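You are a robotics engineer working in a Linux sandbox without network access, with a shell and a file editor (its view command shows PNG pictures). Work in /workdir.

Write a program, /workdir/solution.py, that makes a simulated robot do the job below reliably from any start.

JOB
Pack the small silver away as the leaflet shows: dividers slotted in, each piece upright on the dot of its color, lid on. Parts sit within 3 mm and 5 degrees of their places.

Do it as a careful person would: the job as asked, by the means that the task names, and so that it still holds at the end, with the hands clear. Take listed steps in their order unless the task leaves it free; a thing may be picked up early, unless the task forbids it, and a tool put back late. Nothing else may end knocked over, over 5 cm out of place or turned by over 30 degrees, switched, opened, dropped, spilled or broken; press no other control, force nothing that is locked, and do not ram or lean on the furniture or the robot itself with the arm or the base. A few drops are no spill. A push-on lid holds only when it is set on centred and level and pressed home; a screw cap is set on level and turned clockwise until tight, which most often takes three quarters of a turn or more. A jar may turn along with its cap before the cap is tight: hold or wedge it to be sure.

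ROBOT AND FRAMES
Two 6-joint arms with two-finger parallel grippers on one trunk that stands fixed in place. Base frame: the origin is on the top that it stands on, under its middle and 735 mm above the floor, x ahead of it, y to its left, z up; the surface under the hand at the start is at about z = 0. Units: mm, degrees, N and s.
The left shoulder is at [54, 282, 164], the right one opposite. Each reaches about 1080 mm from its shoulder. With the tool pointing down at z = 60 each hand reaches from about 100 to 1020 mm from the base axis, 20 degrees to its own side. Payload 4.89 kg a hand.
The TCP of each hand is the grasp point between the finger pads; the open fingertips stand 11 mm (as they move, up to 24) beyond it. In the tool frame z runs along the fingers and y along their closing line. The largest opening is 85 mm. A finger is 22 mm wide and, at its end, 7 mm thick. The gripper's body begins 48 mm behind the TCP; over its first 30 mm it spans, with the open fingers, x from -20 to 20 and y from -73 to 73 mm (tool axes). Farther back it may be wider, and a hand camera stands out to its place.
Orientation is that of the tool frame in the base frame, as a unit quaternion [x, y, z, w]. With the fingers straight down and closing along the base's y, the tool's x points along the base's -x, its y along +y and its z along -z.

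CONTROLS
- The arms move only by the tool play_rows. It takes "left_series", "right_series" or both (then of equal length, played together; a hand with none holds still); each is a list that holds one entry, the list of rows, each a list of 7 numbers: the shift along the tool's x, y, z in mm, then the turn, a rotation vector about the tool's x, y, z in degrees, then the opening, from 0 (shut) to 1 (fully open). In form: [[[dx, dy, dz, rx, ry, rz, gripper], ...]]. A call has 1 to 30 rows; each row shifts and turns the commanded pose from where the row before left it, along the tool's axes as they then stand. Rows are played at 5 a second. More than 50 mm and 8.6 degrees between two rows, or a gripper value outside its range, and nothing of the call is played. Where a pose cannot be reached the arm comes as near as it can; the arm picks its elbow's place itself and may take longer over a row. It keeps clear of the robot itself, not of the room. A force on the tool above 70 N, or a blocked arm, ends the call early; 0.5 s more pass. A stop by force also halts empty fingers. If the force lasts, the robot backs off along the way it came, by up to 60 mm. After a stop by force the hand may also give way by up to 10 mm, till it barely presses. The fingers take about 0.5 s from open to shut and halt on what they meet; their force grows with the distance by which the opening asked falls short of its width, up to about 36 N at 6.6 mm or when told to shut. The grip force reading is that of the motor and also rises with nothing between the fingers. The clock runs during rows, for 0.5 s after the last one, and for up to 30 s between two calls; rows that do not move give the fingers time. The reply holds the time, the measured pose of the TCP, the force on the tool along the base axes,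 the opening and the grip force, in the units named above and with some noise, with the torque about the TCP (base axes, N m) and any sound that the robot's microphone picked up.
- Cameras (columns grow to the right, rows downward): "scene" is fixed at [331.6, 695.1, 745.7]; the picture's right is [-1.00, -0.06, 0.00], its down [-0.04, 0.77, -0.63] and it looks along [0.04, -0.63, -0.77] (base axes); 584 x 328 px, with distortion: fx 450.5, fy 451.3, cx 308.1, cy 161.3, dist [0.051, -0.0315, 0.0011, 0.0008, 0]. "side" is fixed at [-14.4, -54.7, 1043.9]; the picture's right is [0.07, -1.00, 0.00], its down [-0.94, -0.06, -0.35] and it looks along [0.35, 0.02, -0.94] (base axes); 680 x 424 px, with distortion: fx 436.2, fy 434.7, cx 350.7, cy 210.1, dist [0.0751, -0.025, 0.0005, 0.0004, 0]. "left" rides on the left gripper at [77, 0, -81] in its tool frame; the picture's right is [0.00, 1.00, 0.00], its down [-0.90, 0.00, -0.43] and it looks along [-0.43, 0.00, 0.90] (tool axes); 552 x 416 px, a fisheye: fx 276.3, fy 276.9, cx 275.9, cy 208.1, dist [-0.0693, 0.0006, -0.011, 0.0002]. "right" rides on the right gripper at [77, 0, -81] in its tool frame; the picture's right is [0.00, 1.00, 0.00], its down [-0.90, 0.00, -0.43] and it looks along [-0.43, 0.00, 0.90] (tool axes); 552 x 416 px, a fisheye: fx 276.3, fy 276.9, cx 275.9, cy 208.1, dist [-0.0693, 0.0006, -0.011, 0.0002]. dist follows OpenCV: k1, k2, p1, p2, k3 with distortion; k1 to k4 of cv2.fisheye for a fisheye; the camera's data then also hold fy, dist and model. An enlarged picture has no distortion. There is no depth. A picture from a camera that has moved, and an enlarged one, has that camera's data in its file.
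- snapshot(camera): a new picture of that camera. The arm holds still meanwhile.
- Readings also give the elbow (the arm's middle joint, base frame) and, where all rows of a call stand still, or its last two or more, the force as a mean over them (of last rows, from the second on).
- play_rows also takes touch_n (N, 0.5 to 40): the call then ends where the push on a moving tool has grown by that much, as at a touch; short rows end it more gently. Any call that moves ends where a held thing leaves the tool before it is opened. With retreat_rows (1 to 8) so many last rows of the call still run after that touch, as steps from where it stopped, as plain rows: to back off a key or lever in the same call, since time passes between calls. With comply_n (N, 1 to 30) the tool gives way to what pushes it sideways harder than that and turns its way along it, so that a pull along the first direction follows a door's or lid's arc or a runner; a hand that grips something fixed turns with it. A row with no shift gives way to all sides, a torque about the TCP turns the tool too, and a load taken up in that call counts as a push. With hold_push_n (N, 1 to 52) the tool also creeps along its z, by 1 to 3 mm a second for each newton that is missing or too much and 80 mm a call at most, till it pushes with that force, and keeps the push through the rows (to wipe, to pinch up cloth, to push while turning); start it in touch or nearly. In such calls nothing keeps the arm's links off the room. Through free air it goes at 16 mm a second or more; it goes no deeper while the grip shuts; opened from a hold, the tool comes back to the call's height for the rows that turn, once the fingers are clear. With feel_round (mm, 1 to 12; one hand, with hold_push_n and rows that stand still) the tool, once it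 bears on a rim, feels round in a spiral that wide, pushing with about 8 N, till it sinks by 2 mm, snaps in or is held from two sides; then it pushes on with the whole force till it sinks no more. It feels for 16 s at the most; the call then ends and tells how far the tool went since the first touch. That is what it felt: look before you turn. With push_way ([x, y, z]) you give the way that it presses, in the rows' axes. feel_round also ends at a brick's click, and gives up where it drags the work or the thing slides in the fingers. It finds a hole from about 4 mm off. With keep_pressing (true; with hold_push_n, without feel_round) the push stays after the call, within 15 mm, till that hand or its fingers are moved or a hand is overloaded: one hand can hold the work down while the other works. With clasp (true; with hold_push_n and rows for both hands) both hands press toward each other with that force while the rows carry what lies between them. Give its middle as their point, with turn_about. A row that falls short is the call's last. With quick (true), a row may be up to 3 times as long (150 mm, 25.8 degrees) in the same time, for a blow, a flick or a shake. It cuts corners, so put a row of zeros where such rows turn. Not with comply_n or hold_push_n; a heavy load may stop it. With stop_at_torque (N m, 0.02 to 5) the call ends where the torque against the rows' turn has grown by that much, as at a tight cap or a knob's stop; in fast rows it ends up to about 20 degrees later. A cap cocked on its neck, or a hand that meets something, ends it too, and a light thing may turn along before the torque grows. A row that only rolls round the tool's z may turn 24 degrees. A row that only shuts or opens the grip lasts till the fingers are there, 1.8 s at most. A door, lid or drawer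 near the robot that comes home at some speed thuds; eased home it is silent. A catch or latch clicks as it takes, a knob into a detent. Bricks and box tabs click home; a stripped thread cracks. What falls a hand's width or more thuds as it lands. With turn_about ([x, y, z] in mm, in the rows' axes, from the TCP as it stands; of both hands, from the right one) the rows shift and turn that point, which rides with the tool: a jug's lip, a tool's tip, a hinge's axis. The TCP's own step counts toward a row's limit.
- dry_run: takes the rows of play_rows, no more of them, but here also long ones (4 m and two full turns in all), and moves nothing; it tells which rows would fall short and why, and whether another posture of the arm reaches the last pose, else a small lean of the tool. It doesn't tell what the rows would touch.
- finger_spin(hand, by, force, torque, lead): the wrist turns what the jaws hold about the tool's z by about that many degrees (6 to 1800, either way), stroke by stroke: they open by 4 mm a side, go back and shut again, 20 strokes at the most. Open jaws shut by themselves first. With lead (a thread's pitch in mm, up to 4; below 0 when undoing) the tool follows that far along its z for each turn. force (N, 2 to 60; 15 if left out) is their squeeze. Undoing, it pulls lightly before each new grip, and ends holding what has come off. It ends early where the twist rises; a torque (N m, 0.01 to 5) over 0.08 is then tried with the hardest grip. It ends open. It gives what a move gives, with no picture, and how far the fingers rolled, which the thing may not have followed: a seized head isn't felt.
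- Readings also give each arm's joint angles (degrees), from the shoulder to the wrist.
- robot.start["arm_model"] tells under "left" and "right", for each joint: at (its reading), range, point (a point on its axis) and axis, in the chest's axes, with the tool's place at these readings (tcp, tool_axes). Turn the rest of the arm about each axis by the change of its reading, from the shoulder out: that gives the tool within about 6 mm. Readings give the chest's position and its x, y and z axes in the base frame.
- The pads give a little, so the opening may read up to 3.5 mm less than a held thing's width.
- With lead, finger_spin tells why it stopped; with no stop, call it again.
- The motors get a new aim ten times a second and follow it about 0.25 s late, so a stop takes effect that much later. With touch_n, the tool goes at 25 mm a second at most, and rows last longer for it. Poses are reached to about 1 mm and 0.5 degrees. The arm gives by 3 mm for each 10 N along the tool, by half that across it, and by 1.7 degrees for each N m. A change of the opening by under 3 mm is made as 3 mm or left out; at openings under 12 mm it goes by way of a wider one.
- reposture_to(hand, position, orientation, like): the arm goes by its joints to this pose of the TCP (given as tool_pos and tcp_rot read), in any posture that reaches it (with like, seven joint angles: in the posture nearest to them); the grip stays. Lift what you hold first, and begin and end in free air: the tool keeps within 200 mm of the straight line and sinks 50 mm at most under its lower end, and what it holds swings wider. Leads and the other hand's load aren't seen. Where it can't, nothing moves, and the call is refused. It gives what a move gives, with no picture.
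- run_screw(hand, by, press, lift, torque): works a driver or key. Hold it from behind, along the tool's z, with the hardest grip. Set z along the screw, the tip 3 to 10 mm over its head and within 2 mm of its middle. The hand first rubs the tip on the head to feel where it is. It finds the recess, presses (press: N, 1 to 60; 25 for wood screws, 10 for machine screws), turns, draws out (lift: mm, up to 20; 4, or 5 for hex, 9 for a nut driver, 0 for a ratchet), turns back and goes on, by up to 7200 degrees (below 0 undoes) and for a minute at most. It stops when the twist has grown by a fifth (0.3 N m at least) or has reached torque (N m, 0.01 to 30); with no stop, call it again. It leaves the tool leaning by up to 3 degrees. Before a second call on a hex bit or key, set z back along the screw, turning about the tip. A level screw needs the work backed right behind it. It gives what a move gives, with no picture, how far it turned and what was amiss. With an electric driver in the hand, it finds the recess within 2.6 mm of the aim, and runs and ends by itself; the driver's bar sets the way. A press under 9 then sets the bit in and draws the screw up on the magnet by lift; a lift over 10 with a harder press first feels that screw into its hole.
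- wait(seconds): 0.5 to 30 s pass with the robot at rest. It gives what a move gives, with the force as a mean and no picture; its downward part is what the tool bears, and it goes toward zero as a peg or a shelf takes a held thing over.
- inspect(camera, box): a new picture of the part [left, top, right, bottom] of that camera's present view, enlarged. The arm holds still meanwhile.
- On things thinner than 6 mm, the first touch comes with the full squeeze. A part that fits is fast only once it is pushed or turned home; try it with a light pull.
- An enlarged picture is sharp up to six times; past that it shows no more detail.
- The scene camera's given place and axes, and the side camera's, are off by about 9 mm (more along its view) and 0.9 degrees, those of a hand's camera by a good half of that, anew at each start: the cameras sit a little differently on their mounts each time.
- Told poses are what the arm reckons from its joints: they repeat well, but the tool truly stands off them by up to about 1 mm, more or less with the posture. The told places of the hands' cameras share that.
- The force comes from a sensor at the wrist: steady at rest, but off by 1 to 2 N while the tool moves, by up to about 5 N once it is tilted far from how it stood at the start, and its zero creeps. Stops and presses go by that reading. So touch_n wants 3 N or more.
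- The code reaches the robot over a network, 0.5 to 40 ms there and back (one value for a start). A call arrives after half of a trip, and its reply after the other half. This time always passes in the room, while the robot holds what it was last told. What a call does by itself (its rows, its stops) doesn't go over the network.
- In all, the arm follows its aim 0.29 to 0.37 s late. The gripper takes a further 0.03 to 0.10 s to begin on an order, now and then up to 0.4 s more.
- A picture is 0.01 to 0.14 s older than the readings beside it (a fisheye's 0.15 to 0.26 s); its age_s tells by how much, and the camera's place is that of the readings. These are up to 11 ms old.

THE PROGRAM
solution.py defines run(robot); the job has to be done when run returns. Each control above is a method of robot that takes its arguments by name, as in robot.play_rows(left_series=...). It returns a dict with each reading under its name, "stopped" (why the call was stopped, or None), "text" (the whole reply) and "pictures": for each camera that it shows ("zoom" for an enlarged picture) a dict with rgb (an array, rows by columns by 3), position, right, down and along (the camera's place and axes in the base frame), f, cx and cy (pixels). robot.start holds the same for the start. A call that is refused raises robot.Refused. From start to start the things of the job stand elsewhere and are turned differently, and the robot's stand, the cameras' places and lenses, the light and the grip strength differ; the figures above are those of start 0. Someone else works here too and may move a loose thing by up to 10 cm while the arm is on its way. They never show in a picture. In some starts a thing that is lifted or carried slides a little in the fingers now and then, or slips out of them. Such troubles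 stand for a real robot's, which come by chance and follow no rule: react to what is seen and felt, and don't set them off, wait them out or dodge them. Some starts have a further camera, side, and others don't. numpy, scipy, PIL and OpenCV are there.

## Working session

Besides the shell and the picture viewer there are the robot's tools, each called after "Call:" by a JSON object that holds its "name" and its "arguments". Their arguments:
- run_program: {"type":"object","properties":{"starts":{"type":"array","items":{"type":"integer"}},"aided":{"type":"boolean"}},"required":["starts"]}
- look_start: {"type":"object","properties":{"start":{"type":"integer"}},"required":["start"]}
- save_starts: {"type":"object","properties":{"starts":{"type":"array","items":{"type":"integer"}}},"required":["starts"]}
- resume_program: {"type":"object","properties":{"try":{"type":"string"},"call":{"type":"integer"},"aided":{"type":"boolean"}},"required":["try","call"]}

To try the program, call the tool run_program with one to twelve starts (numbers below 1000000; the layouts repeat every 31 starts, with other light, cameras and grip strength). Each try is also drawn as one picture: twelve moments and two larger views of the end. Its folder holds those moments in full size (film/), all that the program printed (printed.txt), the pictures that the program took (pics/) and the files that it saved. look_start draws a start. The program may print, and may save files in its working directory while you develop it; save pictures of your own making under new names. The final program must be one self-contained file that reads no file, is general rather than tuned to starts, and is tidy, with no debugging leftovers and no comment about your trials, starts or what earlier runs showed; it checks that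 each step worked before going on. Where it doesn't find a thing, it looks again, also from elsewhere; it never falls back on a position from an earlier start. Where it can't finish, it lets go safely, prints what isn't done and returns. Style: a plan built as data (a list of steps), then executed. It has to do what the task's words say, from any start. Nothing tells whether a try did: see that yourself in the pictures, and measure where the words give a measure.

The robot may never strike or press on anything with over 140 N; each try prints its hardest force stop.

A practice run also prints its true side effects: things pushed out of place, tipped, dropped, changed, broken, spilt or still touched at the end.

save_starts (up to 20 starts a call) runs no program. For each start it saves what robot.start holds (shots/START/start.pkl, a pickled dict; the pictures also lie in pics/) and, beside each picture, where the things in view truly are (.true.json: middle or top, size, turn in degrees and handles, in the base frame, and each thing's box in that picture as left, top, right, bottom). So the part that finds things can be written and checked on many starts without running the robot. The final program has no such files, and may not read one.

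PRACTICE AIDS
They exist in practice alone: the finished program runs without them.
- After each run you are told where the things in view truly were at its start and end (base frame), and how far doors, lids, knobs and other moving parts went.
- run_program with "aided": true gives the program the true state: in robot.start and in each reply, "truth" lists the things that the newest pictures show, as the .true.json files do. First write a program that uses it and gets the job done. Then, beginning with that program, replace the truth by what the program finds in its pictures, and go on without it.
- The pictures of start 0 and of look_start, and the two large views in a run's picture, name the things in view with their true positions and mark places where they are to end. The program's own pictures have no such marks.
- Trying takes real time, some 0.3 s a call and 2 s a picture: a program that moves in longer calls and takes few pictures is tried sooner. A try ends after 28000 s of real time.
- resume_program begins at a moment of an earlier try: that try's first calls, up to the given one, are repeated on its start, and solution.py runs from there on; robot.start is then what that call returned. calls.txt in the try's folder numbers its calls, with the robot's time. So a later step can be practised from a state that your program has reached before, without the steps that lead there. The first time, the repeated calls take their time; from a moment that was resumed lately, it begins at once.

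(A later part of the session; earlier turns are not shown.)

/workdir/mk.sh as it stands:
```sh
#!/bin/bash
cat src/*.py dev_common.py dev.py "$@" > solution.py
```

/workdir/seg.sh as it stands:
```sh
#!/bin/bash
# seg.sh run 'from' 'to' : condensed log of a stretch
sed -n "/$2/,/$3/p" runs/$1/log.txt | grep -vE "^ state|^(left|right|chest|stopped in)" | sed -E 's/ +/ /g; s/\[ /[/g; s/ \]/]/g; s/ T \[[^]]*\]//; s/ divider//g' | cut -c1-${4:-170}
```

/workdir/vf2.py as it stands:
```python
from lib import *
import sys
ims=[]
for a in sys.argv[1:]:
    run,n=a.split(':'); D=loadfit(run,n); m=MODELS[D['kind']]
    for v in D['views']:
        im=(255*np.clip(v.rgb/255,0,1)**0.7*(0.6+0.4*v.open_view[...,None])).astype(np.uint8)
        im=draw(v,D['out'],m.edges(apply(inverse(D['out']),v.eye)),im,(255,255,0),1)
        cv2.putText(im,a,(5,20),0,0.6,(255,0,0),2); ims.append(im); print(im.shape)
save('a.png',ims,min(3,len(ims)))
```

Call:
{"name": "run_program", "arguments": {"starts": [120,121,122,123], "aided": true}}

```text
start 120: the program ran to its end; ended at 1540 s after 1020 calls; force stops 0; side effects: none; picture: runs/025_start120/film.png
truly, at the start (base frame, mm): long divider middle [315.0, 157.0, 23.0], turned 0.0 degrees; short divider middle [240.0, 217.0, 23.0], turned 0.0 degrees; short divider middle [240.0, 277.0, 23.0], turned 0.0 degrees; short divider middle [390.0, 217.0, 23.0], turned 0.0 degrees; short divider middle [390.0, 277.0, 23.0], turned 0.0 degrees; salt cellar middle [280.0, -311.0, 32.0], turned 85.0 degrees; cordial cup middle [74.0, -85.0, 28.0], turned 170.0 degrees; cordial cup middle [437.0, -406.0, 36.0], turned -140.0 degrees; cordial cup middle [350.0, -244.0, 36.0], turned -78.0 degrees; pepper pot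 middle [86.0, -256.0, 28.0], turned -21.0 degrees; pepper pot middle [490.0, -324.0, 32.0], turned 9.0 degrees; cordial cup middle [363.0, -334.0, 36.0], turned 91.0 degrees; cordial cup middle [256.0, -438.0, 36.0], turned -79.0 degrees; cordial cup middle [-16.0, -290.0, 28.0], turned -169.0 degrees; salt cellar middle [429.0, -258.0, 32.0], turned -90.0 degrees; storage box lid middle [403.0, -53.0, 52.0], turned -90.0 degrees
truly, at the end (base frame, mm): long divider middle [236.0, -53.0, 35.0], turned -90.0 degrees; short divider middle [236.0, -24.0, 35.0], turned 0.0 degrees; short divider middle [236.0, 34.0, 35.0], turned -180.0 degrees; short divider middle [236.0, -140.0, 35.0], turned 0.0 degrees; short divider middle [236.0, -82.0, 35.0], turned 0.0 degrees; salt cellar middle [280.0, -311.0, 32.0], turned 85.0 degrees; cordial cup middle [74.0, -85.0, 28.0], turned 170.0 degrees; cordial cup middle [437.0, -406.0, 36.0], turned -140.0 degrees; cordial cup middle [350.0, -244.0, 36.0], turned -78.0 degrees; pepper pot middle [86.0, -256.0, 28.0], turned -21.0 degrees; pepper pot middle [491.0, -324.0, 32.0], turned 9.0 degrees; cordial cup middle [363.0, -334.0, 36.0], turned 91.0 degrees; cordial cup middle [256.0, -438.0, 36.0], turned -79.0 degrees; cordial cup middle [-16.0, -290.0, 28.0], turned -169.0 degrees; salt cellar middle [429.0, -258.0, 32.0], turned -90.0 degrees; storage box lid middle [403.0, -53.0, 52.0], turned -90.0 degrees
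pack long divider 1 of 1: INJECTED drop from 54
pack short divider 1 of 4: INJECTED drop from 65
pack short divider 2 of 4: INJECTED drop from 59
pack short divider 3 of 4: INJECTED drop from 44
pack short divider 4 of 4: INJECTED drop from 63
The box is packed and its lid is on.

start 121: the program ran to its end; ended at 564 s after 397 calls; force stops 0; side effects: none; picture: runs/025_start121/film.png
truly, at the start (base frame, mm): long divider middle [315.0, 157.0, 23.0], turned 0.0 degrees; short divider middle [240.0, 217.0, 23.0], turned 0.0 degrees; short divider middle [240.0, 277.0, 23.0], turned 0.0 degrees; short divider middle [390.0, 217.0, 23.0], turned 0.0 degrees; short divider middle [390.0, 277.0, 23.0], turned 0.0 degrees; salt cellar middle [58.0, -111.0, 24.0], turned -162.0 degrees; cordial cup middle [207.0, -262.0, 36.0], turned 60.0 degrees; cordial cup middle [306.0, -409.0, 36.0], turned 14.0 degrees; cordial cup middle [351.0, -258.0, 36.0], turned -90.0 degrees; pepper pot middle [35.0, -272.0, 28.0], turned -116.0 degrees; pepper pot middle [385.0, -406.0, 36.0], turned -91.0 degrees; cordial cup middle [336.0, -336.0, 36.0], turned -24.0 degrees; cordial cup middle [237.0, -419.0, 36.0], turned -54.0 degrees; cordial cup middle [293.0, -266.0, 36.0], turned -62.0 degrees; salt cellar middle [420.0, -264.0, 32.0], turned 115.0 degrees; storage box lid middle [403.0, -53.0, 52.0], turned -90.0 degrees
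truly, at the end (base frame, mm): long divider middle [315.0, 157.0, 23.0], turned 0.0 degrees; short divider middle [240.0, 217.0, 23.0], turned 0.0 degrees; short divider middle [240.0, 277.0, 23.0], turned 0.0 degrees; short divider middle [390.0, 217.0, 23.0], turned 0.0 degrees; short divider middle [390.0, 277.0, 23.0], turned 0.0 degrees; salt cellar middle [58.0, -111.0, 24.0], turned -162.0 degrees; cordial cup middle [207.0, -262.0, 36.0], turned 60.0 degrees; cordial cup middle [306.0, -409.0, 36.0], turned 14.0 degrees; cordial cup middle [351.0, -258.0, 36.0], turned -90.0 degrees; pepper pot middle [35.0, -272.0, 28.0], turned -116.0 degrees; pepper pot middle [385.0, -406.0, 36.0], turned -91.0 degrees; cordial cup middle [336.0, -336.0, 36.0], turned -24.0 degrees; cordial cup middle [237.0, -419.0, 36.0], turned -54.0 degrees; cordial cup middle [293.0, -266.0, 36.0], turned -62.0 degrees; salt cellar middle [420.0, -264.0, 32.0], turned 115.0 degrees; storage box lid middle [392.0, -25.0, 52.0], turned -90.0 degrees
pack long divider 1 of 1: something is in the way to the long divider
pack long divider 1 of 1: something is in the way to the long divider
pack long divider 1 of 1: something is in the way to the long divider
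pack long divider 1 of 1: something is in the way to the long divider
pack long divider 1 of 1: something is in the way to the long divider
pack long divider 1 of 1: something is in the way to the long divider
pack long divider 1 of 1: something is in the way to the long divider
pack long divider 1 of 1: something is in the way to the long divider
pack long divider 1 of 1: something is in the way to the long divider
pack long divider 1 of 1: something is in the way to the long divider
Not done: pack long divider 1 of 1; pack short divider 1 of 4; pack short divider 2 of 4; pack short divider 3 of 4; pack short divider 4 of 4

start 122: the program ran to its end; ended at 1564 s after 1033 calls; force stops 0; side effects: short divider is still touched; picture: runs/025_start122/film.png
truly, at the start (base frame, mm): long divider middle [315.0, 207.0, 23.0], turned 0.0 degrees; short divider middle [240.0, 267.0, 23.0], turned 0.0 degrees; short divider middle [240.0, 327.0, 23.0], turned 0.0 degrees; short divider middle [390.0, 267.0, 23.0], turned 0.0 degrees; short divider middle [390.0, 327.0, 23.0], turned 0.0 degrees; salt cellar middle [11.0, -225.0, 24.0], turned -7.0 degrees; cordial cup middle [225.0, -340.0, 36.0], turned -164.0 degrees; cordial cup middle [405.0, -320.0, 36.0], turned 41.0 degrees; cordial cup middle [361.0, -218.0, 36.0], turned -68.0 degrees; pepper pot middle [36.0, -128.0, 28.0], turned -161.0 degrees; pepper pot middle [523.0, -412.0, 17.0], turned 64.0 degrees; cordial cup middle [283.0, -205.0, 36.0], turned -95.0 degrees; cordial cup middle [260.0, -456.0, 18.0], turned 1.0 degrees; cordial cup middle [301.0, -281.0, 36.0], turned 23.0 degrees; salt cellar middle [429.0, -208.0, 32.0], turned -90.0 degrees; storage box lid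 middle [403.0, -3.0, 52.0], turned -90.0 degrees
truly, at the end (base frame, mm): long divider middle [236.0, -3.0, 35.0], turned -90.0 degrees; short divider middle [236.0, -90.0, 35.0], turned 180.0 degrees; short divider middle [236.0, -32.0, 35.0], turned 0.0 degrees; short divider middle [340.0, -11.0, 162.0], turned -1.0 degrees; short divider middle [236.0, 26.0, 35.0], turned 0.0 degrees; salt cellar middle [11.0, -225.0, 24.0], turned -7.0 degrees; cordial cup middle [225.0, -340.0, 36.0], turned -164.0 degrees; cordial cup middle [405.0, -320.0, 36.0], turned 41.0 degrees; cordial cup middle [361.0, -218.0, 36.0], turned -68.0 degrees; pepper pot middle [36.0, -128.0, 28.0], turned -161.0 degrees; pepper pot middle [523.0, -412.0, 17.0], turned 64.0 degrees; cordial cup middle [283.0, -205.0, 36.0], turned -95.0 degrees; cordial cup middle [260.0, -456.0, 18.0], turned 1.0 degrees; cordial cup middle [301.0, -281.0, 36.0], turned 23.0 degrees; salt cellar middle [429.0, -208.0, 32.0], turned -90.0 degrees; storage box lid middle [403.0, -3.0, 52.0], turned -90.0 degrees
pack long divider 1 of 1: INJECTED drop from 41
pack long divider 1 of 1: the long divider is not between the fingers
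pack long divider 1 of 1: a long divider is not where it was
pack long divider 1 of 1: the fingers missed the long divider
STOP 372 stopped in row 9 (right hand): the held thing left the tool; the commanded pose is now the measured one
pack long divider 1 of 1: the right arm was stopped in row 9 (right hand): the held thing left the tool; the commanded pose is now the measured one
STOP 426 stopped in row 14 (right hand): the held thing left the tool; the commanded pose is now the measured one
pack long divider 1 of 1: the right arm was stopped in row 14 (right hand): the held thing left the tool; the commanded pose is now the measured one
pack short divider 1 of 4: INJECTED drop from 38
pack short divider 2 of 4: INJECTED drop from 52
pack short divider 3 of 4: INJECTED drop from 75
pack short divider 3 of 4: no way to take the short divider
pack short divider 4 of 4: the right hand missed the short divider
pack short divider 4 of 4: no way to set the short divider down
pack short divider 4 of 4: no way to set the short divider down
pack short divider 4 of 4: no way to set the short divider down
pack short divider 4 of 4: no way to set the short divider down
pack short divider 4 of 4: no way to set the short divider down
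pack short divider 4 of 4: no way to set the short divider down
pack short divider 4 of 4: no way to set the short divider down
pack short divider 4 of 4: no way to set the short divider down
pack short divider 4 of 4: no way to set the short divider down
take the hands away: no way to set the short divider down
take the hands away: no way to set the short divider down
take the hands away: no way to set the short divider down
take the hands away: no way to set the short divider down
take the hands away: no way to set the short divider down
take the hands away: no way to set the short divider down
take the hands away: no way to set the short divider down
take the hands away: no way to set the short divider down
take the hands away: no way to set the short divider down
take the hands away: no way to set the short divider down
Not done: pack short divider 4 of 4

start 123: the program ran to its end; ended at 511 s after 330 calls; force stops 0; side effects: long divider is still touched; picture: runs/025_start123/film.png
truly, at the start (base frame, mm): long divider middle [315.0, 157.0, 23.0], turned 0.0 degrees; short divider middle [240.0, 217.0, 23.0], turned 0.0 degrees; short divider middle [240.0, 277.0, 23.0], turned 0.0 degrees; short divider middle [390.0, 217.0, 23.0], turned 0.0 degrees; short divider middle [390.0, 277.0, 23.0], turned 0.0 degrees; salt cellar middle [190.0, -321.0, 32.0], turned 151.0 degrees; cordial cup middle [296.0, -340.0, 36.0], turned 44.0 degrees; cordial cup middle [435.0, -391.0, 36.0], turned -80.0 degrees; cordial cup middle [351.0, -258.0, 36.0], turned -90.0 degrees; pepper pot middle [191.0, -253.0, 36.0], turned -81.0 degrees; pepper pot middle [330.0, -432.0, 36.0], turned -105.0 degrees; cordial cup middle [191.0,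 -388.0, 36.0], turned -152.0 degrees; cordial cup middle [261.0, -491.0, 19.0], turned -179.0 degrees; cordial cup middle [99.0, -123.0, 28.0], turned 149.0 degrees; salt cellar middle [411.0, -249.0, 32.0], turned 145.0 degrees; storage box lid middle [403.0, -53.0, 52.0], turned -90.0 degrees
truly, at the end (base frame, mm): long divider middle [317.0, 145.0, 138.0], turned 0.0 degrees; short divider middle [239.0, 218.0, 23.0], turned 0.0 degrees; short divider middle [238.0, 278.0, 23.0], turned 0.0 degrees; short divider middle [389.0, 218.0, 23.0], turned 0.0 degrees; short divider middle [388.0, 278.0, 23.0], turned 0.0 degrees; salt cellar middle [190.0, -320.0, 32.0], turned 151.0 degrees; cordial cup middle [296.0, -339.0, 36.0], turned 44.0 degrees; cordial cup middle [435.0, -390.0, 36.0], turned -80.0 degrees; cordial cup middle [351.0, -257.0, 36.0], turned -90.0 degrees; pepper pot middle [191.0, -252.0, 36.0], turned -81.0 degrees; pepper pot middle [330.0, -431.0, 36.0], turned -104.0 degrees; cordial cup middle [191.0, -387.0, 36.0], turned -152.0 degrees; cordial cup middle [261.0, -491.0, 19.0], turned -179.0 degrees; cordial cup middle [99.0, -123.0, 28.0], turned 149.0 degrees; salt cellar middle [411.0, -248.0, 32.0], turned 146.0 degrees; storage box lid middle [402.0, -52.0, 52.0], turned -90.0 degrees
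pack long divider 1 of 1: INJECTED drop from 48
pack long divider 1 of 1: the fingers missed the long divider
pack long divider 1 of 1: no way to take the fallen long divider
pack long divider 1 of 1: no way to take the fallen long divider
pack long divider 1 of 1: no way to set the long divider down
pack long divider 1 of 1: no way to set the long divider down
pack long divider 1 of 1: no way to set the long divider down
pack long divider 1 of 1: no way to set the long divider down
pack long divider 1 of 1: no way to set the long divider down
pack long divider 1 of 1: no way to set the long divider down
take the hands away: no way to set the long divider down
take the hands away: no way to set the long divider down
take the hands away: no way to set the long divider down
take the hands away: no way to set the long divider down
take the hands away: no way to set the long divider down
take the hands away: no way to set the long divider down
take the hands away: no way to set the long divider down
take the hands away: no way to set the long divider down
take the hands away: no way to set the long divider down
take the hands away: no way to set the long divider down
Not done: pack long divider 1 of 1; pack short divider 1 of 4; pack short divider 2 of 4; pack short divider 3 of 4; pack short divider 4 of 4
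```

```bash
cd /workdir && ./seg.sh 025_start121 "== pack long" "== take" 170 | head -14; grep -n "lid" runs/025_start121/log.txt | cut -c1-200 | head -5;  echo; ./seg.sh 025_start123 "== pack long" "== take" 200 | grep -vE "fit_box|find_box" | head -50
```

```text
== pack long 1 of 1 c175 196s
 fit18 c181 slab long sh=0.80 at=[315. 156.4 23.] mv=0.2/0.0 t=0.0 y=179.9 err=[0. -0.6 0.] tt=0
 next_move c181 0.1s long [315.02 156.37 23.] tilt 0 -> right cost 0.4/0.1 slant 0 legs 2 goals 1 [234.84 -53.36 34.91]
 fit19 c185 confirm long sh=0.90 at=[315.1 156.6 23.] mv=0.2/0.0 t=0.0 y=-0.1 err=[0.1 -0.4 0.] tt=0
 call 187 {'touch_n': 5} pos [315.8, 155.9, 52.0] F [0.2, 0.0, 2.0] touch []
!! pack long 1 of 1: something is in the way to the long
 fit_box c198 0.5s [-0.11 0.2 0.] -0.03 sh=0.95
 find_box c198 6.2s [234.84 -53.36 19.91] -0.07
 fit20 c204 slab long sh=0.81 at=[315.1 156.6 23.] mv=0.2/0.0 t=0.0 y=-0.1 err=[0.1 -0.4 0.] tt=0
 next_move c204 0.1s long [315.12 156.59 23.] tilt 0 -> right cost 0.3/0.3 slant 0 legs 2 goals 1 [234.84 -53.36 34.91]
 fit21 c208 confirm long sh=0.76 at=[315. 156.7 23.] mv=0.2/0.0 t=0.0 y=-0.1 err=[-0. -0.3 0.] tt=0
 call 210 {'touch_n': 5} pos [315.0, 156.3, 52.1] F [0.6, 0.1, 2.2] touch []
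!! pack long 1 of 1: something is in the way to the long
 fit_box c221 0.8s [-0.14 0.15 0.] -0.02 sh=0.98
2: stock1 c107 14 ['lid', 'long divider', 'short divider', 'salt cellar', 'pepper pot', 'cup']
3: candidates c107 7.2s lid [406. -52.  40.]0! [406. -98.  40.]0?

== pack long 1 of 1 c167 187s
 fit16 c173 slab long sh=1.00 at=[314.4 160. 23.] mv=2.8/11.1 t=11.1 y=-179.9 err=[-0.6 3. -0.] tt=0
 next_move c173 0.0s long [314.44 160.03 22.96] tilt 11 -> right cost 2.2/2.0 slant 0 legs 2 goals 1 [234.63 -52.88 34.95]
 fit17 c177 confirm long sh=0.94 at=[314.7 160. 23.] mv=0.2/0.0 t=11.1 y=0.1 err=[-0.3 3. -0.] tt=0
 fit18 c187 confirm long sh=1.00 at=[314.4 160.5 23.] mv=0.4/0.0 t=11.1 y=0.1 err=[-0.6 3.5 -0.] tt=0
!! pack long 1 of 1: INJECTED drop from 48
 stock2 c211 3 ['long']
 candidates c211 13.4s long [318. 146. 9.5]90? [233.75 -52.22 34.95]0? [280. 142. 9.5]90? [318. 218. 23.]0? [172. -46. 23.]0? [172. -42. 23.]0? [172. -40. 23.]0? [172. -44. 23.]0?
 fit19 c217 slab long sh=0.82 at=[316.5 144.7 16.8] mv=7.5/31.8 t=58.2 y=-179.8 err=[-0.5 0.7 -0.2] tt=122
 fit20 c223 slab long sh=0.99 at=[316.4 144.7 16.8] mv=0.2/0.1 t=121.9 y=0.2 err=[-0.6 0.7 -0.2] tt=122
 plan_passing c223 2.0s tilt 122 pinches 48 left pinch -8 w 27.0 cost 1.2/1.9 take 82
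 fit21 c231 confirm long sh=1.00 at=[316.7 144.6 16.8] mv=0.4/0.1 t=121.9 y=0.1 err=[-0.3 0.6 -0.2] tt=122
 fit22 c241 confirm long sh=0.96 at=[316.3 144.5 16.8] mv=0.3/0.1 t=121.9 y=0.1 err=[-0.7 0.5 -0.2] tt=122
 call 242 {'touch_n': 4} pos [308.6, 144.6, 30.0] F [0.3, 0.0, 0.9] touch []
!! pack long 1 of 1: the fingers missed the long
 fit23 c272 slab long sh=0.53 at=[314.6 141.2 14.7] mv=4.5/22.6 t=144.6 y=0.3 err=[-2.4 -3.8 -8.3] tt=180
 fit24 c278 slab long sh=0.65 at=[323.8 144.9 23.] mv=9.7/57.7 t=179.6 y=0.3 err=[6.8 -0.1 0.] tt=180
!! pack long 1 of 1: no way to take the fallen long
 fit25 c293 slab long sh=0.69 at=[316.3 144.7 23.] mv=7.5/0.1 t=179.6 y=0.3 err=[-0.7 -0.3 -0.] tt=180
!! pack long 1 of 1: no way to take the fallen long
 fit26 c308 slab long sh=0.65 at=[316.2 144.8 23.6] mv=0.7/0.1 t=179.6 y=0.3 err=[-0.8 -0.2 0.6] tt=180
 plan_passing c308 3.3s tilt 180 pinches 64 NO PLAN
 fit27 c316 confirm long sh=0.99 at=[317.2 144.7 23.6] mv=1.0/0.1 t=179.6 y=0.2 err=[0.2 -0.3 0.6] tt=180
 fit28 c326 confirm long sh=1.00 at=[316.2 144.9 23.6] mv=0.0/0.1 t=179.6 y=0.2 err=[-0.8 -0.1 0.6] tt=180
 call 327 {'touch_n': 4} pos [308.0, 144.1, 32.0] F [0.0, 1.0, 0.5] touch []
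 pick c330 20.8s opening 2.8 F [0.7 0.3 -0.4]
!! pack long 1 of 1: no way to set the long down
!! pack long 1 of 1: no way to set the long down
!! pack long 1 of 1: no way to set the long down
!! pack long 1 of 1: no way to set the long down
!! pack long 1 of 1: no way to set the long down
!! pack long 1 of 1: no way to set the long down
== take the hands away c330 344s
```

```bash
cd /workdir && ./seg.sh 025_start122 "== pack long" "== take" 200 | grep -vE "fit_box|find_box|has_slid False|feel_ends|'hold_push_n': 14|touch_n" | cut -c1-190 | head -120
```

```text
== pack long 1 of 1 c176 190s
 fit19 c182 slab long sh=0.94 at=[315.3 207.9 26.3] mv=3.3/0.8 t=0.8 y=-180.0 err=[0.3 0.9 3.3] tt=0
 next_move c182 0.1s long [315.28 207.95 26.28] tilt 1 -> right cost 0.4/0.0 slant 0 legs 2 goals 1 [235.77 -2.44 35.56]
 fit20 c186 confirm long sh=0.97 at=[316.1 207.7 26.3] mv=0.9/0.0 t=0.8 y=0.1 err=[1.1 0.7 3.3] tt=0
 fit21 c196 confirm long sh=0.98 at=[315.3 207.7 26.3] mv=0.3/0.1 t=0.8 y=0.1 err=[0.3 0.7 3.3] tt=0
!! pack long 1 of 1: INJECTED drop from 41
 stock2 c220 3 ['long']
 candidates c220 12.0s long [316. 222. 9.5]90? [235.77 -2.44 35.56]0? [320. 268. 23.]0? [172. -8. 23.]0? [316. 328. 23.]0? [362. 222. 9.5]90? [220. 224. 9.5]90? [172. 34. 23.]0?
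 fit22 c226 slab long sh=0.99 at=[315.8 223. 17.5] mv=8.1/29.2 t=119.2 y=-179.9 err=[0.8 1. 0.5] tt=119
 fit23 c232 slab long sh=0.93 at=[315.6 223.1 17.6] mv=0.2/0.2 t=119.0 y=-179.9 err=[0.6 1.1 0.6] tt=119
 plan_passing c232 3.4s tilt 119 pinches 78 right pinch -8 w 27.7 cost 0.3/1.0 take 82
 fit24 c236 confirm long sh=0.98 at=[315.4 223.2 17.6] mv=0.3/0.0 t=119.0 y=-179.9 err=[0.4 1.2 0.6] tt=119
 fit25 c246 confirm long sh=0.06 at=[315.6 223.1 17.6] mv=0.0/1.2 t=119.0 y=-178.8 err=[26.6 -13.9 7.6] tt=90
!! pack long 1 of 1: the long is not between the fingers
 fit26 c263 slab long sh=0.36 at=[320.7 229.2 28.2] mv=13.3/16.5 t=102.5 y=-179.8 err=[31.7 -7.8 18.2] tt=90
 fit27 c269 slab long sh=0.20 at=[318.8 226.6 32.7] mv=15.9/14.5 t=104.5 y=-179.8 err=[29.8 -10.4 22.7] tt=90
!! pack long 1 of 1: a long is not where it was
 stock3 c291 3 ['long']
 candidates c291 9.3s long [290. 238. 9.5]90? [234.71 -2.78 35.24]0? [244. 236. 9.5]90? [314. 328. 23.]0? [318. 268. 23.]0? [320. 268. 23.]0? [316. 268. 23.]0? [174. 4. 23.]0?
 fit28 c297 slab long sh=0.81 at=[288.5 236.9 9.4] mv=1.8/0.3 t=89.9 y=-179.7 err=[-0.5 -0.1 -0.6] tt=90
 fit29 c303 slab long sh=0.81 at=[288.3 237.1 9.6] mv=0.2/0.5 t=89.4 y=-179.7 err=[-0.7 0.1 -0.4] tt=90
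 plan_passing c303 2.7s tilt 89 pinches 10 right pinch 124 w 30.0 cost 3.2/4.1 take 33
 fit30 c311 confirm long sh=0.99 at=[289.4 238.4 9.6] mv=1.7/0.1 t=89.4 y=-179.5 err=[0.4 1.4 -0.4] tt=90
 fit31 c321 confirm long sh=1.00 at=[289.3 238.2 9.6] mv=1.4/0.1 t=89.4 y=-179.5 err=[0.3 1.2 -0.4] tt=90
!! pack long 1 of 1: the fingers missed the long
 fit32 c348 slab long sh=0.72 at=[289.1 232.2 10.6] mv=5.0/4.5 t=84.9 y=-178.8 err=[0.1 0.2 0.6] tt=90
 plan_passing c348 2.3s tilt 85 pinches 14 right pinch 124 w 30.1 cost 2.6/3.4 take 33
 fit33 c352 confirm long sh=0.92 at=[289.5 233.3 10.6] mv=1.1/0.0 t=84.9 y=-178.9 err=[0.5 1.3 0.6] tt=90
 fit34 c362 confirm long sh=0.95 at=[289.1 233.1 10.6] mv=0.9/0.0 t=84.9 y=-178.8 err=[0.1 1.1 0.6] tt=90
!! STOP 372 stopped in row 9 (right hand): the held thing left the tool; the commanded pose is now the measured one
STOP 372 time: 560.9
!! pack long 1 of 1: the right arm was stopped in row 9 (right hand): the held thing left the tool; the commanded pose is now the measured one
 stock4 c392 3 ['long']
 candidates c392 8.7s long [286. 228. 9.5]90? [235.77 -2.44 35.56]0? [308. 268. 23.]0? [314. 268. 23.]0? [312. 268. 23.]0? [310. 268. 23.]0? [316. 268. 23.]0? [320. 328. 23.]0?
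 fit35 c398 slab long sh=0.88 at=[286.8 232.4 16.4] mv=8.2/22.1 t=112.1 y=-178.4 err=[-0.2 1.4 1.4] tt=112
 fit36 c404 slab long sh=0.85 at=[287. 232.4 17.1] mv=0.8/0.3 t=112.3 y=-178.4 err=[-0. 1.4 2.1] tt=112
 plan_passing c404 3.0s tilt 112 pinches 15 right pinch 124 w 28.9 cost 2.1/2.8 take 33
 fit37 c408 confirm long sh=0.83 at=[286.4 232.8 17.1] mv=0.7/0.0 t=112.3 y=-178.4 err=[-0.6 1.8 2.1] tt=112
 fit38 c418 confirm long sh=0.65 at=[285.7 232.4 17.1] mv=1.2/0.0 t=112.3 y=-178.4 err=[-1.3 1.4 2.1] tt=112
!! STOP 426 stopped in row 14 (right hand): the held thing left the tool; the commanded pose is now the measured one
STOP 426 time: 634.0
!! pack long 1 of 1: the right arm was stopped in row 14 (right hand): the held thing left the tool; the commanded pose is now the measured one
 stock5 c446 3 ['long']
 candidates c446 9.9s long [282. 226. 9.5]90? [174. -8. 23.]0? [235.77 -2.44 35.56]0? [588. 558. 1.5]90? [316. 268. 23.]0? [308. 328. 23.]0? [310. 328. 23.]0? [314. 328. 23.]0?
 fit39 c452 slab long sh=0.97 at=[280.8 228.2 16.1] mv=7.1/23.4 t=113.4 y=-179.6 err=[-0.2 1.2 1.1] tt=114
 fit40 c458 slab long sh=0.94 at=[280.7 228.6 16.] mv=0.4/0.2 t=113.6 y=-179.6 err=[-0.3 1.6 1.] tt=114
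 plan_passing c458 3.0s tilt 114 pinches 58 right pinch -33 w 28.7 cost 1.2/2.4 take 50
 fit41 c462 confirm long sh=0.89 at=[281.1 228.8 16.] mv=0.5/0.0 t=113.6 y=-179.6 err=[0.1 1.8 1.] tt=114
 fit42 c472 confirm long sh=0.96 at=[280.8 228.4 16.] mv=0.2/0.0 t=113.6 y=-179.6 err=[-0.2 1.4 1.] tt=114
 pick c482 18.1s opening 28.8 F [0.1 0.5 0.4]
 lower c515 9.3s short 5.8 goal [315.03 207.63 23.] -179.90
 press_home c516 1.9s short 1.9
 put_back c518 16.7s done
 stand_up c518 67.4s done
 fit43 c525 slab long sh=0.98 at=[314.5 207.4 23.] mv=0.5/0.1 t=0.0 y=180.0 err=[-0.5 0.4 0.] tt=0
 next_move c525 0.1s long [314.53 207.4 23.] tilt 0 -> left cost 0.5/0.2 slant 0 legs 2 goals 1 [235.77 -2.44 35.56]
 fit44 c529 confirm long sh=1.00 at=[314.2 207.3 23.] mv=0.4/0.0 t=0.0 y=-0.1 err=[-0.8 0.3 0.] tt=0
 fit45 c539 confirm long sh=1.00 at=[314.5 207.6 23.] mv=0.2/0.0 t=0.0 y=-0.0 err=[-0.5 0.6 0.] tt=0
 pick c541 11.5s opening 2.8 F [-0.4 0. -0.5]
 slot_in c595 46.3s short 3.1 goal [235.77 -2.44 35.56] -89.92
== pack short 1 of 4 c609 603s
 fit48 c616 slab short sh=0.96 at=[239.9 266.9 23.] mv=0.7/0.2 t=0.0 y=179.9 err=[-0.1 -0.1 0.] tt=0
 next_move c616 0.0s short [239.93 266.91 23.] tilt 0 -> right cost 8.0/4.8 slant 0 legs 2 goals 1 [234.61 -89.78 35.24]
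 fit49 c623 confirm short sh=0.99 at=[239.5 267.8 23.] mv=1.0/0.2 t=0.0 y=-179.9 err=[-0.5 0.8 0.] tt=0
 fit50 c633 confirm short sh=0.98 at=[238.9 267.6 23.] mv=0.6/0.0 t=0.0 y=-179.9 err=[-1.1 0.6 0.] tt=0
!! pack short 1 of 4: INJECTED drop from 38
 stock6 c661 3 ['short']
 candidates c661 2.9s short [240. 326. 23.]0? [388. 326. 23.]0? [234. 266. 23.]0? [390. 266. 23.]0? [140. -28. 1.5]90? [140. -28. 9.5]90? [176. 12. 23.]0? [176. 66. 23.]0?
 fit51 c667 slab short sh=0.96 at=[234.2 266.5 23.] mv=0.5/0.1 t=0.0 y=179.9 err=[0.2 0.5 0.] tt=0
 fit52 c673 slab short sh=0.96 at=[234.1 266.6 23.] mv=0.2/0.0 t=0.0 y=179.9 err=[0.1 0.6 0.] tt=0
 next_move c673 0.0s short [234.07 266.61 23.] tilt 0 -> right cost 3.9/0.8 slant 0 legs 2 goals 1 [235.54 -89.69 35.56]
 fit53 c680 confirm short sh=0.99 at=[233.5 267. 23.] mv=0.7/0.2 t=0.0 y=-179.9 err=[-0.5 1. 0.] tt=0
 fit54 c690 confirm short sh=1.00 at=[233.3 267. 23.] mv=0.2/0.0 t=0.0 y=-179.9 err=[-0.7 1. 0.] tt=0
 pick c692 16.8s opening 2.8 F [0.1 1.1 0.4]
 slot_in c722 20.8s short -0.4 goal [235.54 -89.69 35.56] -0.13
== pack short 2 of 4 c736 713s
 fit57 c743 slab short sh=0.88 at=[390.4 267.6 23.] mv=0.4/0.1 t=0.0 y=-180.0 err=[0.4 0.6 0.] tt=0
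 next_move c743 0.1s short [390.35 267.62 23.] tilt 0 -> right cost 7.9/4.6 slant 0 legs 2 goals 1 [236.81 -31.36 35.88]
 fit58 c747 confirm short sh=0.99 at=[390.7 268. 23.] mv=0.5/0.0 t=0.0 y=0.1 err=[0.7 1. 0.] tt=0
 fit59 c757 confirm short sh=0.98 at=[390.5 268.1 23.] mv=0.2/0.0 t=0.0 y=0.1 err=[0.5 1.1 0.] tt=0
!! pack short 2 of 4: INJECTED drop from 52
 stock7 c785 3 ['short']
 candidates c785 3.9s short [386. 254. 9.5]90? [390. 326. 23.]0? [242. 326. 23.]0? [235.54 -89.69 35.56]0? [235.67 -31.69 35.56]0? [235.81 26.31 35.56]0? [235.94 84.31 35.56]0? [242. 144. 23
 fit60 c791 slab short sh=0.83 at=[387.5 252.2 17.1] mv=7.9/28.8 t=61.2 y=-179.4 err=[-0.5 0.2 0.1] tt=119
 fit61 c797 slab short sh=0.99 at=[239.9 327.1 23.] mv=0.7/0.2 t=0.0 y=179.9 err=[-0.1 0.1 0.] tt=0
 next_move c797 0.0s short [239.91 327.12 23.] tilt 0 -> right cost 8.2/4.9 slant 0 legs 2 goals 1 [235.67 -31.69 35.56]
 fit62 c805 confirm short sh=0.99 at=[240.3 328.3 23.] mv=1.2/0.2 t=0.0 y=0.1 err=[0.3 1.3 0.] tt=0
 fit63 c815 confirm short sh=0.95 at=[240.1 328.2 23.] mv=0.2/0.0 t=0.0 y=0.1 err=[0.1 1.2 0.] tt=0
 pick c817 16.9s opening 2.8 F [-0.3 0.5 0.9]
 slot_in c847 19.1s short -0.8 goal [235.67 -31.69 35.56] -0.13
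== pack short 3 of 4 c861 817s
 fit66 c868 slab short sh=0.93 at=[389.9 328.8 23.] mv=1.0/0.1 t=0.0 y=-180.0 err=[-0.1 1.8 0.] tt=0
 next_move c868 0.1s short [389.89 328.85 23.] tilt 0 -> right cost 8.8/5.5 slant 0 legs 2 goals 1 [236.8 26.64 35.88]
 fit67 c872 confirm short sh=0.95 at=[390.3 328.3 23.] mv=0.6/0.1 t=0.0 y=0.1 err=[0.3 1.3 0.] tt=0
 fit68 c882 confirm short sh=0.97 at=[390.2 328.1 23.] mv=0.3/0.0 t=0.0 y=0.1 err=[0.2 1.1 0.] tt=0
!! pack short 3 of 4: INJECTED drop from 75
 stock8 c906 3 ['short']
 candidates c906 4.5s short [396. 328. 23.]0? [388. 252. 9.5]90? [638. 544. 1.5]90? [236.83 -89.36 35.88]0? [236.81 -31.36 35.88]0? [236.8 26.64 35.88]0? [236.78 84.64 35.88]0? [230. 488. 1.
 fit69 c912 slab short sh=0.95 at=[396.1 328.4 23.] mv=0.4/0.1 t=0.0 y=-179.9 err=[0.1 1.4 0.] tt=0
 fit70 c918 slab short sh=0.75 at=[394.3 324.1 6.2] mv=17.5/7.9 t=7.7 y=-178.1 err=[-1.7 -2.9 -16.8] tt=0
 next_move c918 0.0s short [394.34 324.11 6.15] tilt 8 -> None
!! pack short 3 of 4: no way to take the short
 fit71 c937 slab short sh=0.96 at=[395.5 327.5 23.] mv=17.2/8.0 t=0.0 y=179.9 err=[-0.5 0.5 0.] tt=0
 next_move c937 0.1s short [395.47 327.53 23.] tilt 0 -> left cost 3.2/0.6 slant 0 legs 2 goals 1 [235.81 26.31 35.56]
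 fit72 c941 confirm short sh=0.99 at=[395.4 327.4 23.] mv=0.1/0.0 t=0.0 y=-0.1 err=[-0.6 0.4 0.] tt=0
 fit73 c951 confirm short sh=0.92 at=[395.4 327.6 23.] mv=0.1/0.0 t=0.0 y=-0.1 err=[-0.6 0.6 0.] tt=0
 pick c953 9.8s opening 2.8 F [0.9 0.1 -0.4]
 slot_in c975 14.7s short -0.8 goal [235.81 26.31 35.56] -0.13
== pack short 4 of 4 c989 915s
 fit76 c996 slab short sh=1.00 at=[387.5 252.2 16.7] mv=0.4/0.3 t=118.9 y=0.3 err=[-0.5 0.2 -0.3] tt=119
 plan_passing c996 0.7s tilt 119 pinches 15 left pinch 15 w 27.7 cost 1.2/9.2 take -45
 fit77 c1000 confirm short sh=1.00 at=[387.6 251.8 16.7] mv=0.3/0.0 t=118.9 y=0.3 err=[-0.4 -0.2 -0.3] tt=119
 fit78 c1004 confirm short sh=0.94 at=[387.5 252. 16.7] mv=0.2/0.0 t=118.9 y=0.3 err=[-0.5 0. -0.3] tt=119
 pick c1014 11.2s opening 26.9 F [0.6 0.2 0.1]
!! pack short 4 of 4: the right hand missed the short
!! pack short 4 of 4: no way to set the short down
!! pack short 4 of 4: no way to set the short down
!! pack short 4 of 4: no way to set the short down
!! pack short 4 of 4: no way to set the short down
!! pack short 4 of 4: no way to set the short down
```

```bash
cd /workdir && python3 vf2.py 025_start123:16 025_start122:19 025_start122:70; cat rs.py; ./seg.sh 025_start122 "fit31 c321" "fit32 c348" 200 | head; sed -n '/pick c541/,/slot_in c595/p' runs/025_start122/log.txt | cut -c1-170
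```

```text
(552, 552, 3)
(552, 552, 3)
(552, 552, 3)
(552, 552, 3)
(552, 552, 3)
(552, 552, 3)
# usage: rs.py run call first_step [last_step]  -> solution.py resumes from that state
import sys,base64,subprocess,pickle
run,call,step=sys.argv[1:4]; last=sys.argv[4] if len(sys.argv)>4 else 'None'
open('tmp/resume.py','w').write(f"RESUME=({base64.b64encode(open(f'runs/{run}/state{call}.pkl','rb').read())!r},{step},{call},{last})\n")
subprocess.run(['./mk.sh','tmp/resume.py'])
 fit31 c321 confirm long sh=1.00 at=[289.3 238.2 9.6] mv=1.4/0.1 t=89.4 y=-179.5 err=[0.3 1.2 -0.4] tt=90
 call 322 {'touch_n': 4} pos [164.4, 236.9, 30.6] F [0.5, -0.1, 1.4] touch []
!! pack long 1 of 1: the fingers missed the long
 fit_box c342 0.4s [0.05 -0.01 0.] 0.01 sh=0.94
 find_box c342 5.8s [235.77 -2.44 20.56] 0.08
 fit32 c348 slab long sh=0.72 at=[289.1 232.2 10.6] mv=5.0/4.5 t=84.9 y=-178.8 err=[0.1 0.2 0.6] tt=90
 pick c541 11.5s opening 2.8 F [-0.4  0.  -0.5]
  fit46 c545 has_slid False err=[-0.4 -0.4  0.5] ttilt=0
 fit_box c546 0.1s [ 0.07 -0.16  0.  ] -0.03 sh=0.98
  fit47 c556 has_slid False err=[-0.   0.4 -0.2] ttilt=0
   call 563 {'touch_n': 4} pos [235.6, -2.1, 74.7] F [-0.2, -0.1, -0.1] T [-0.02, 0.02, 0.05] touch []
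   call 571 {'touch_n': 4} pos [235.8, -3.5, 77.7] F [0.0, -0.6, 0.2] T [0.07, 0.0, 0.0] touch []
   call 579 {'touch_n': 4} pos [235.5, -1.2, 68.0] F [-0.1, -0.6, 0.7] T [-0.01, 0.01, 0.04] touch []
   call 587 {'touch_n': 4} pos [235.9, -1.5, 68.2] F [-0.2, 0.0, 0.2] T [0.02, 0.05, 0.0] touch []
   call 595 {'touch_n': 4} pos [235.7, -1.5, 58.7] F [0.8, -0.1, 0.7] T [0.06, 0.08, -0.07] touch []
 slot_in c595 46.3s short 3.1 goal [235.77  -2.44  35.56] -89.92
```

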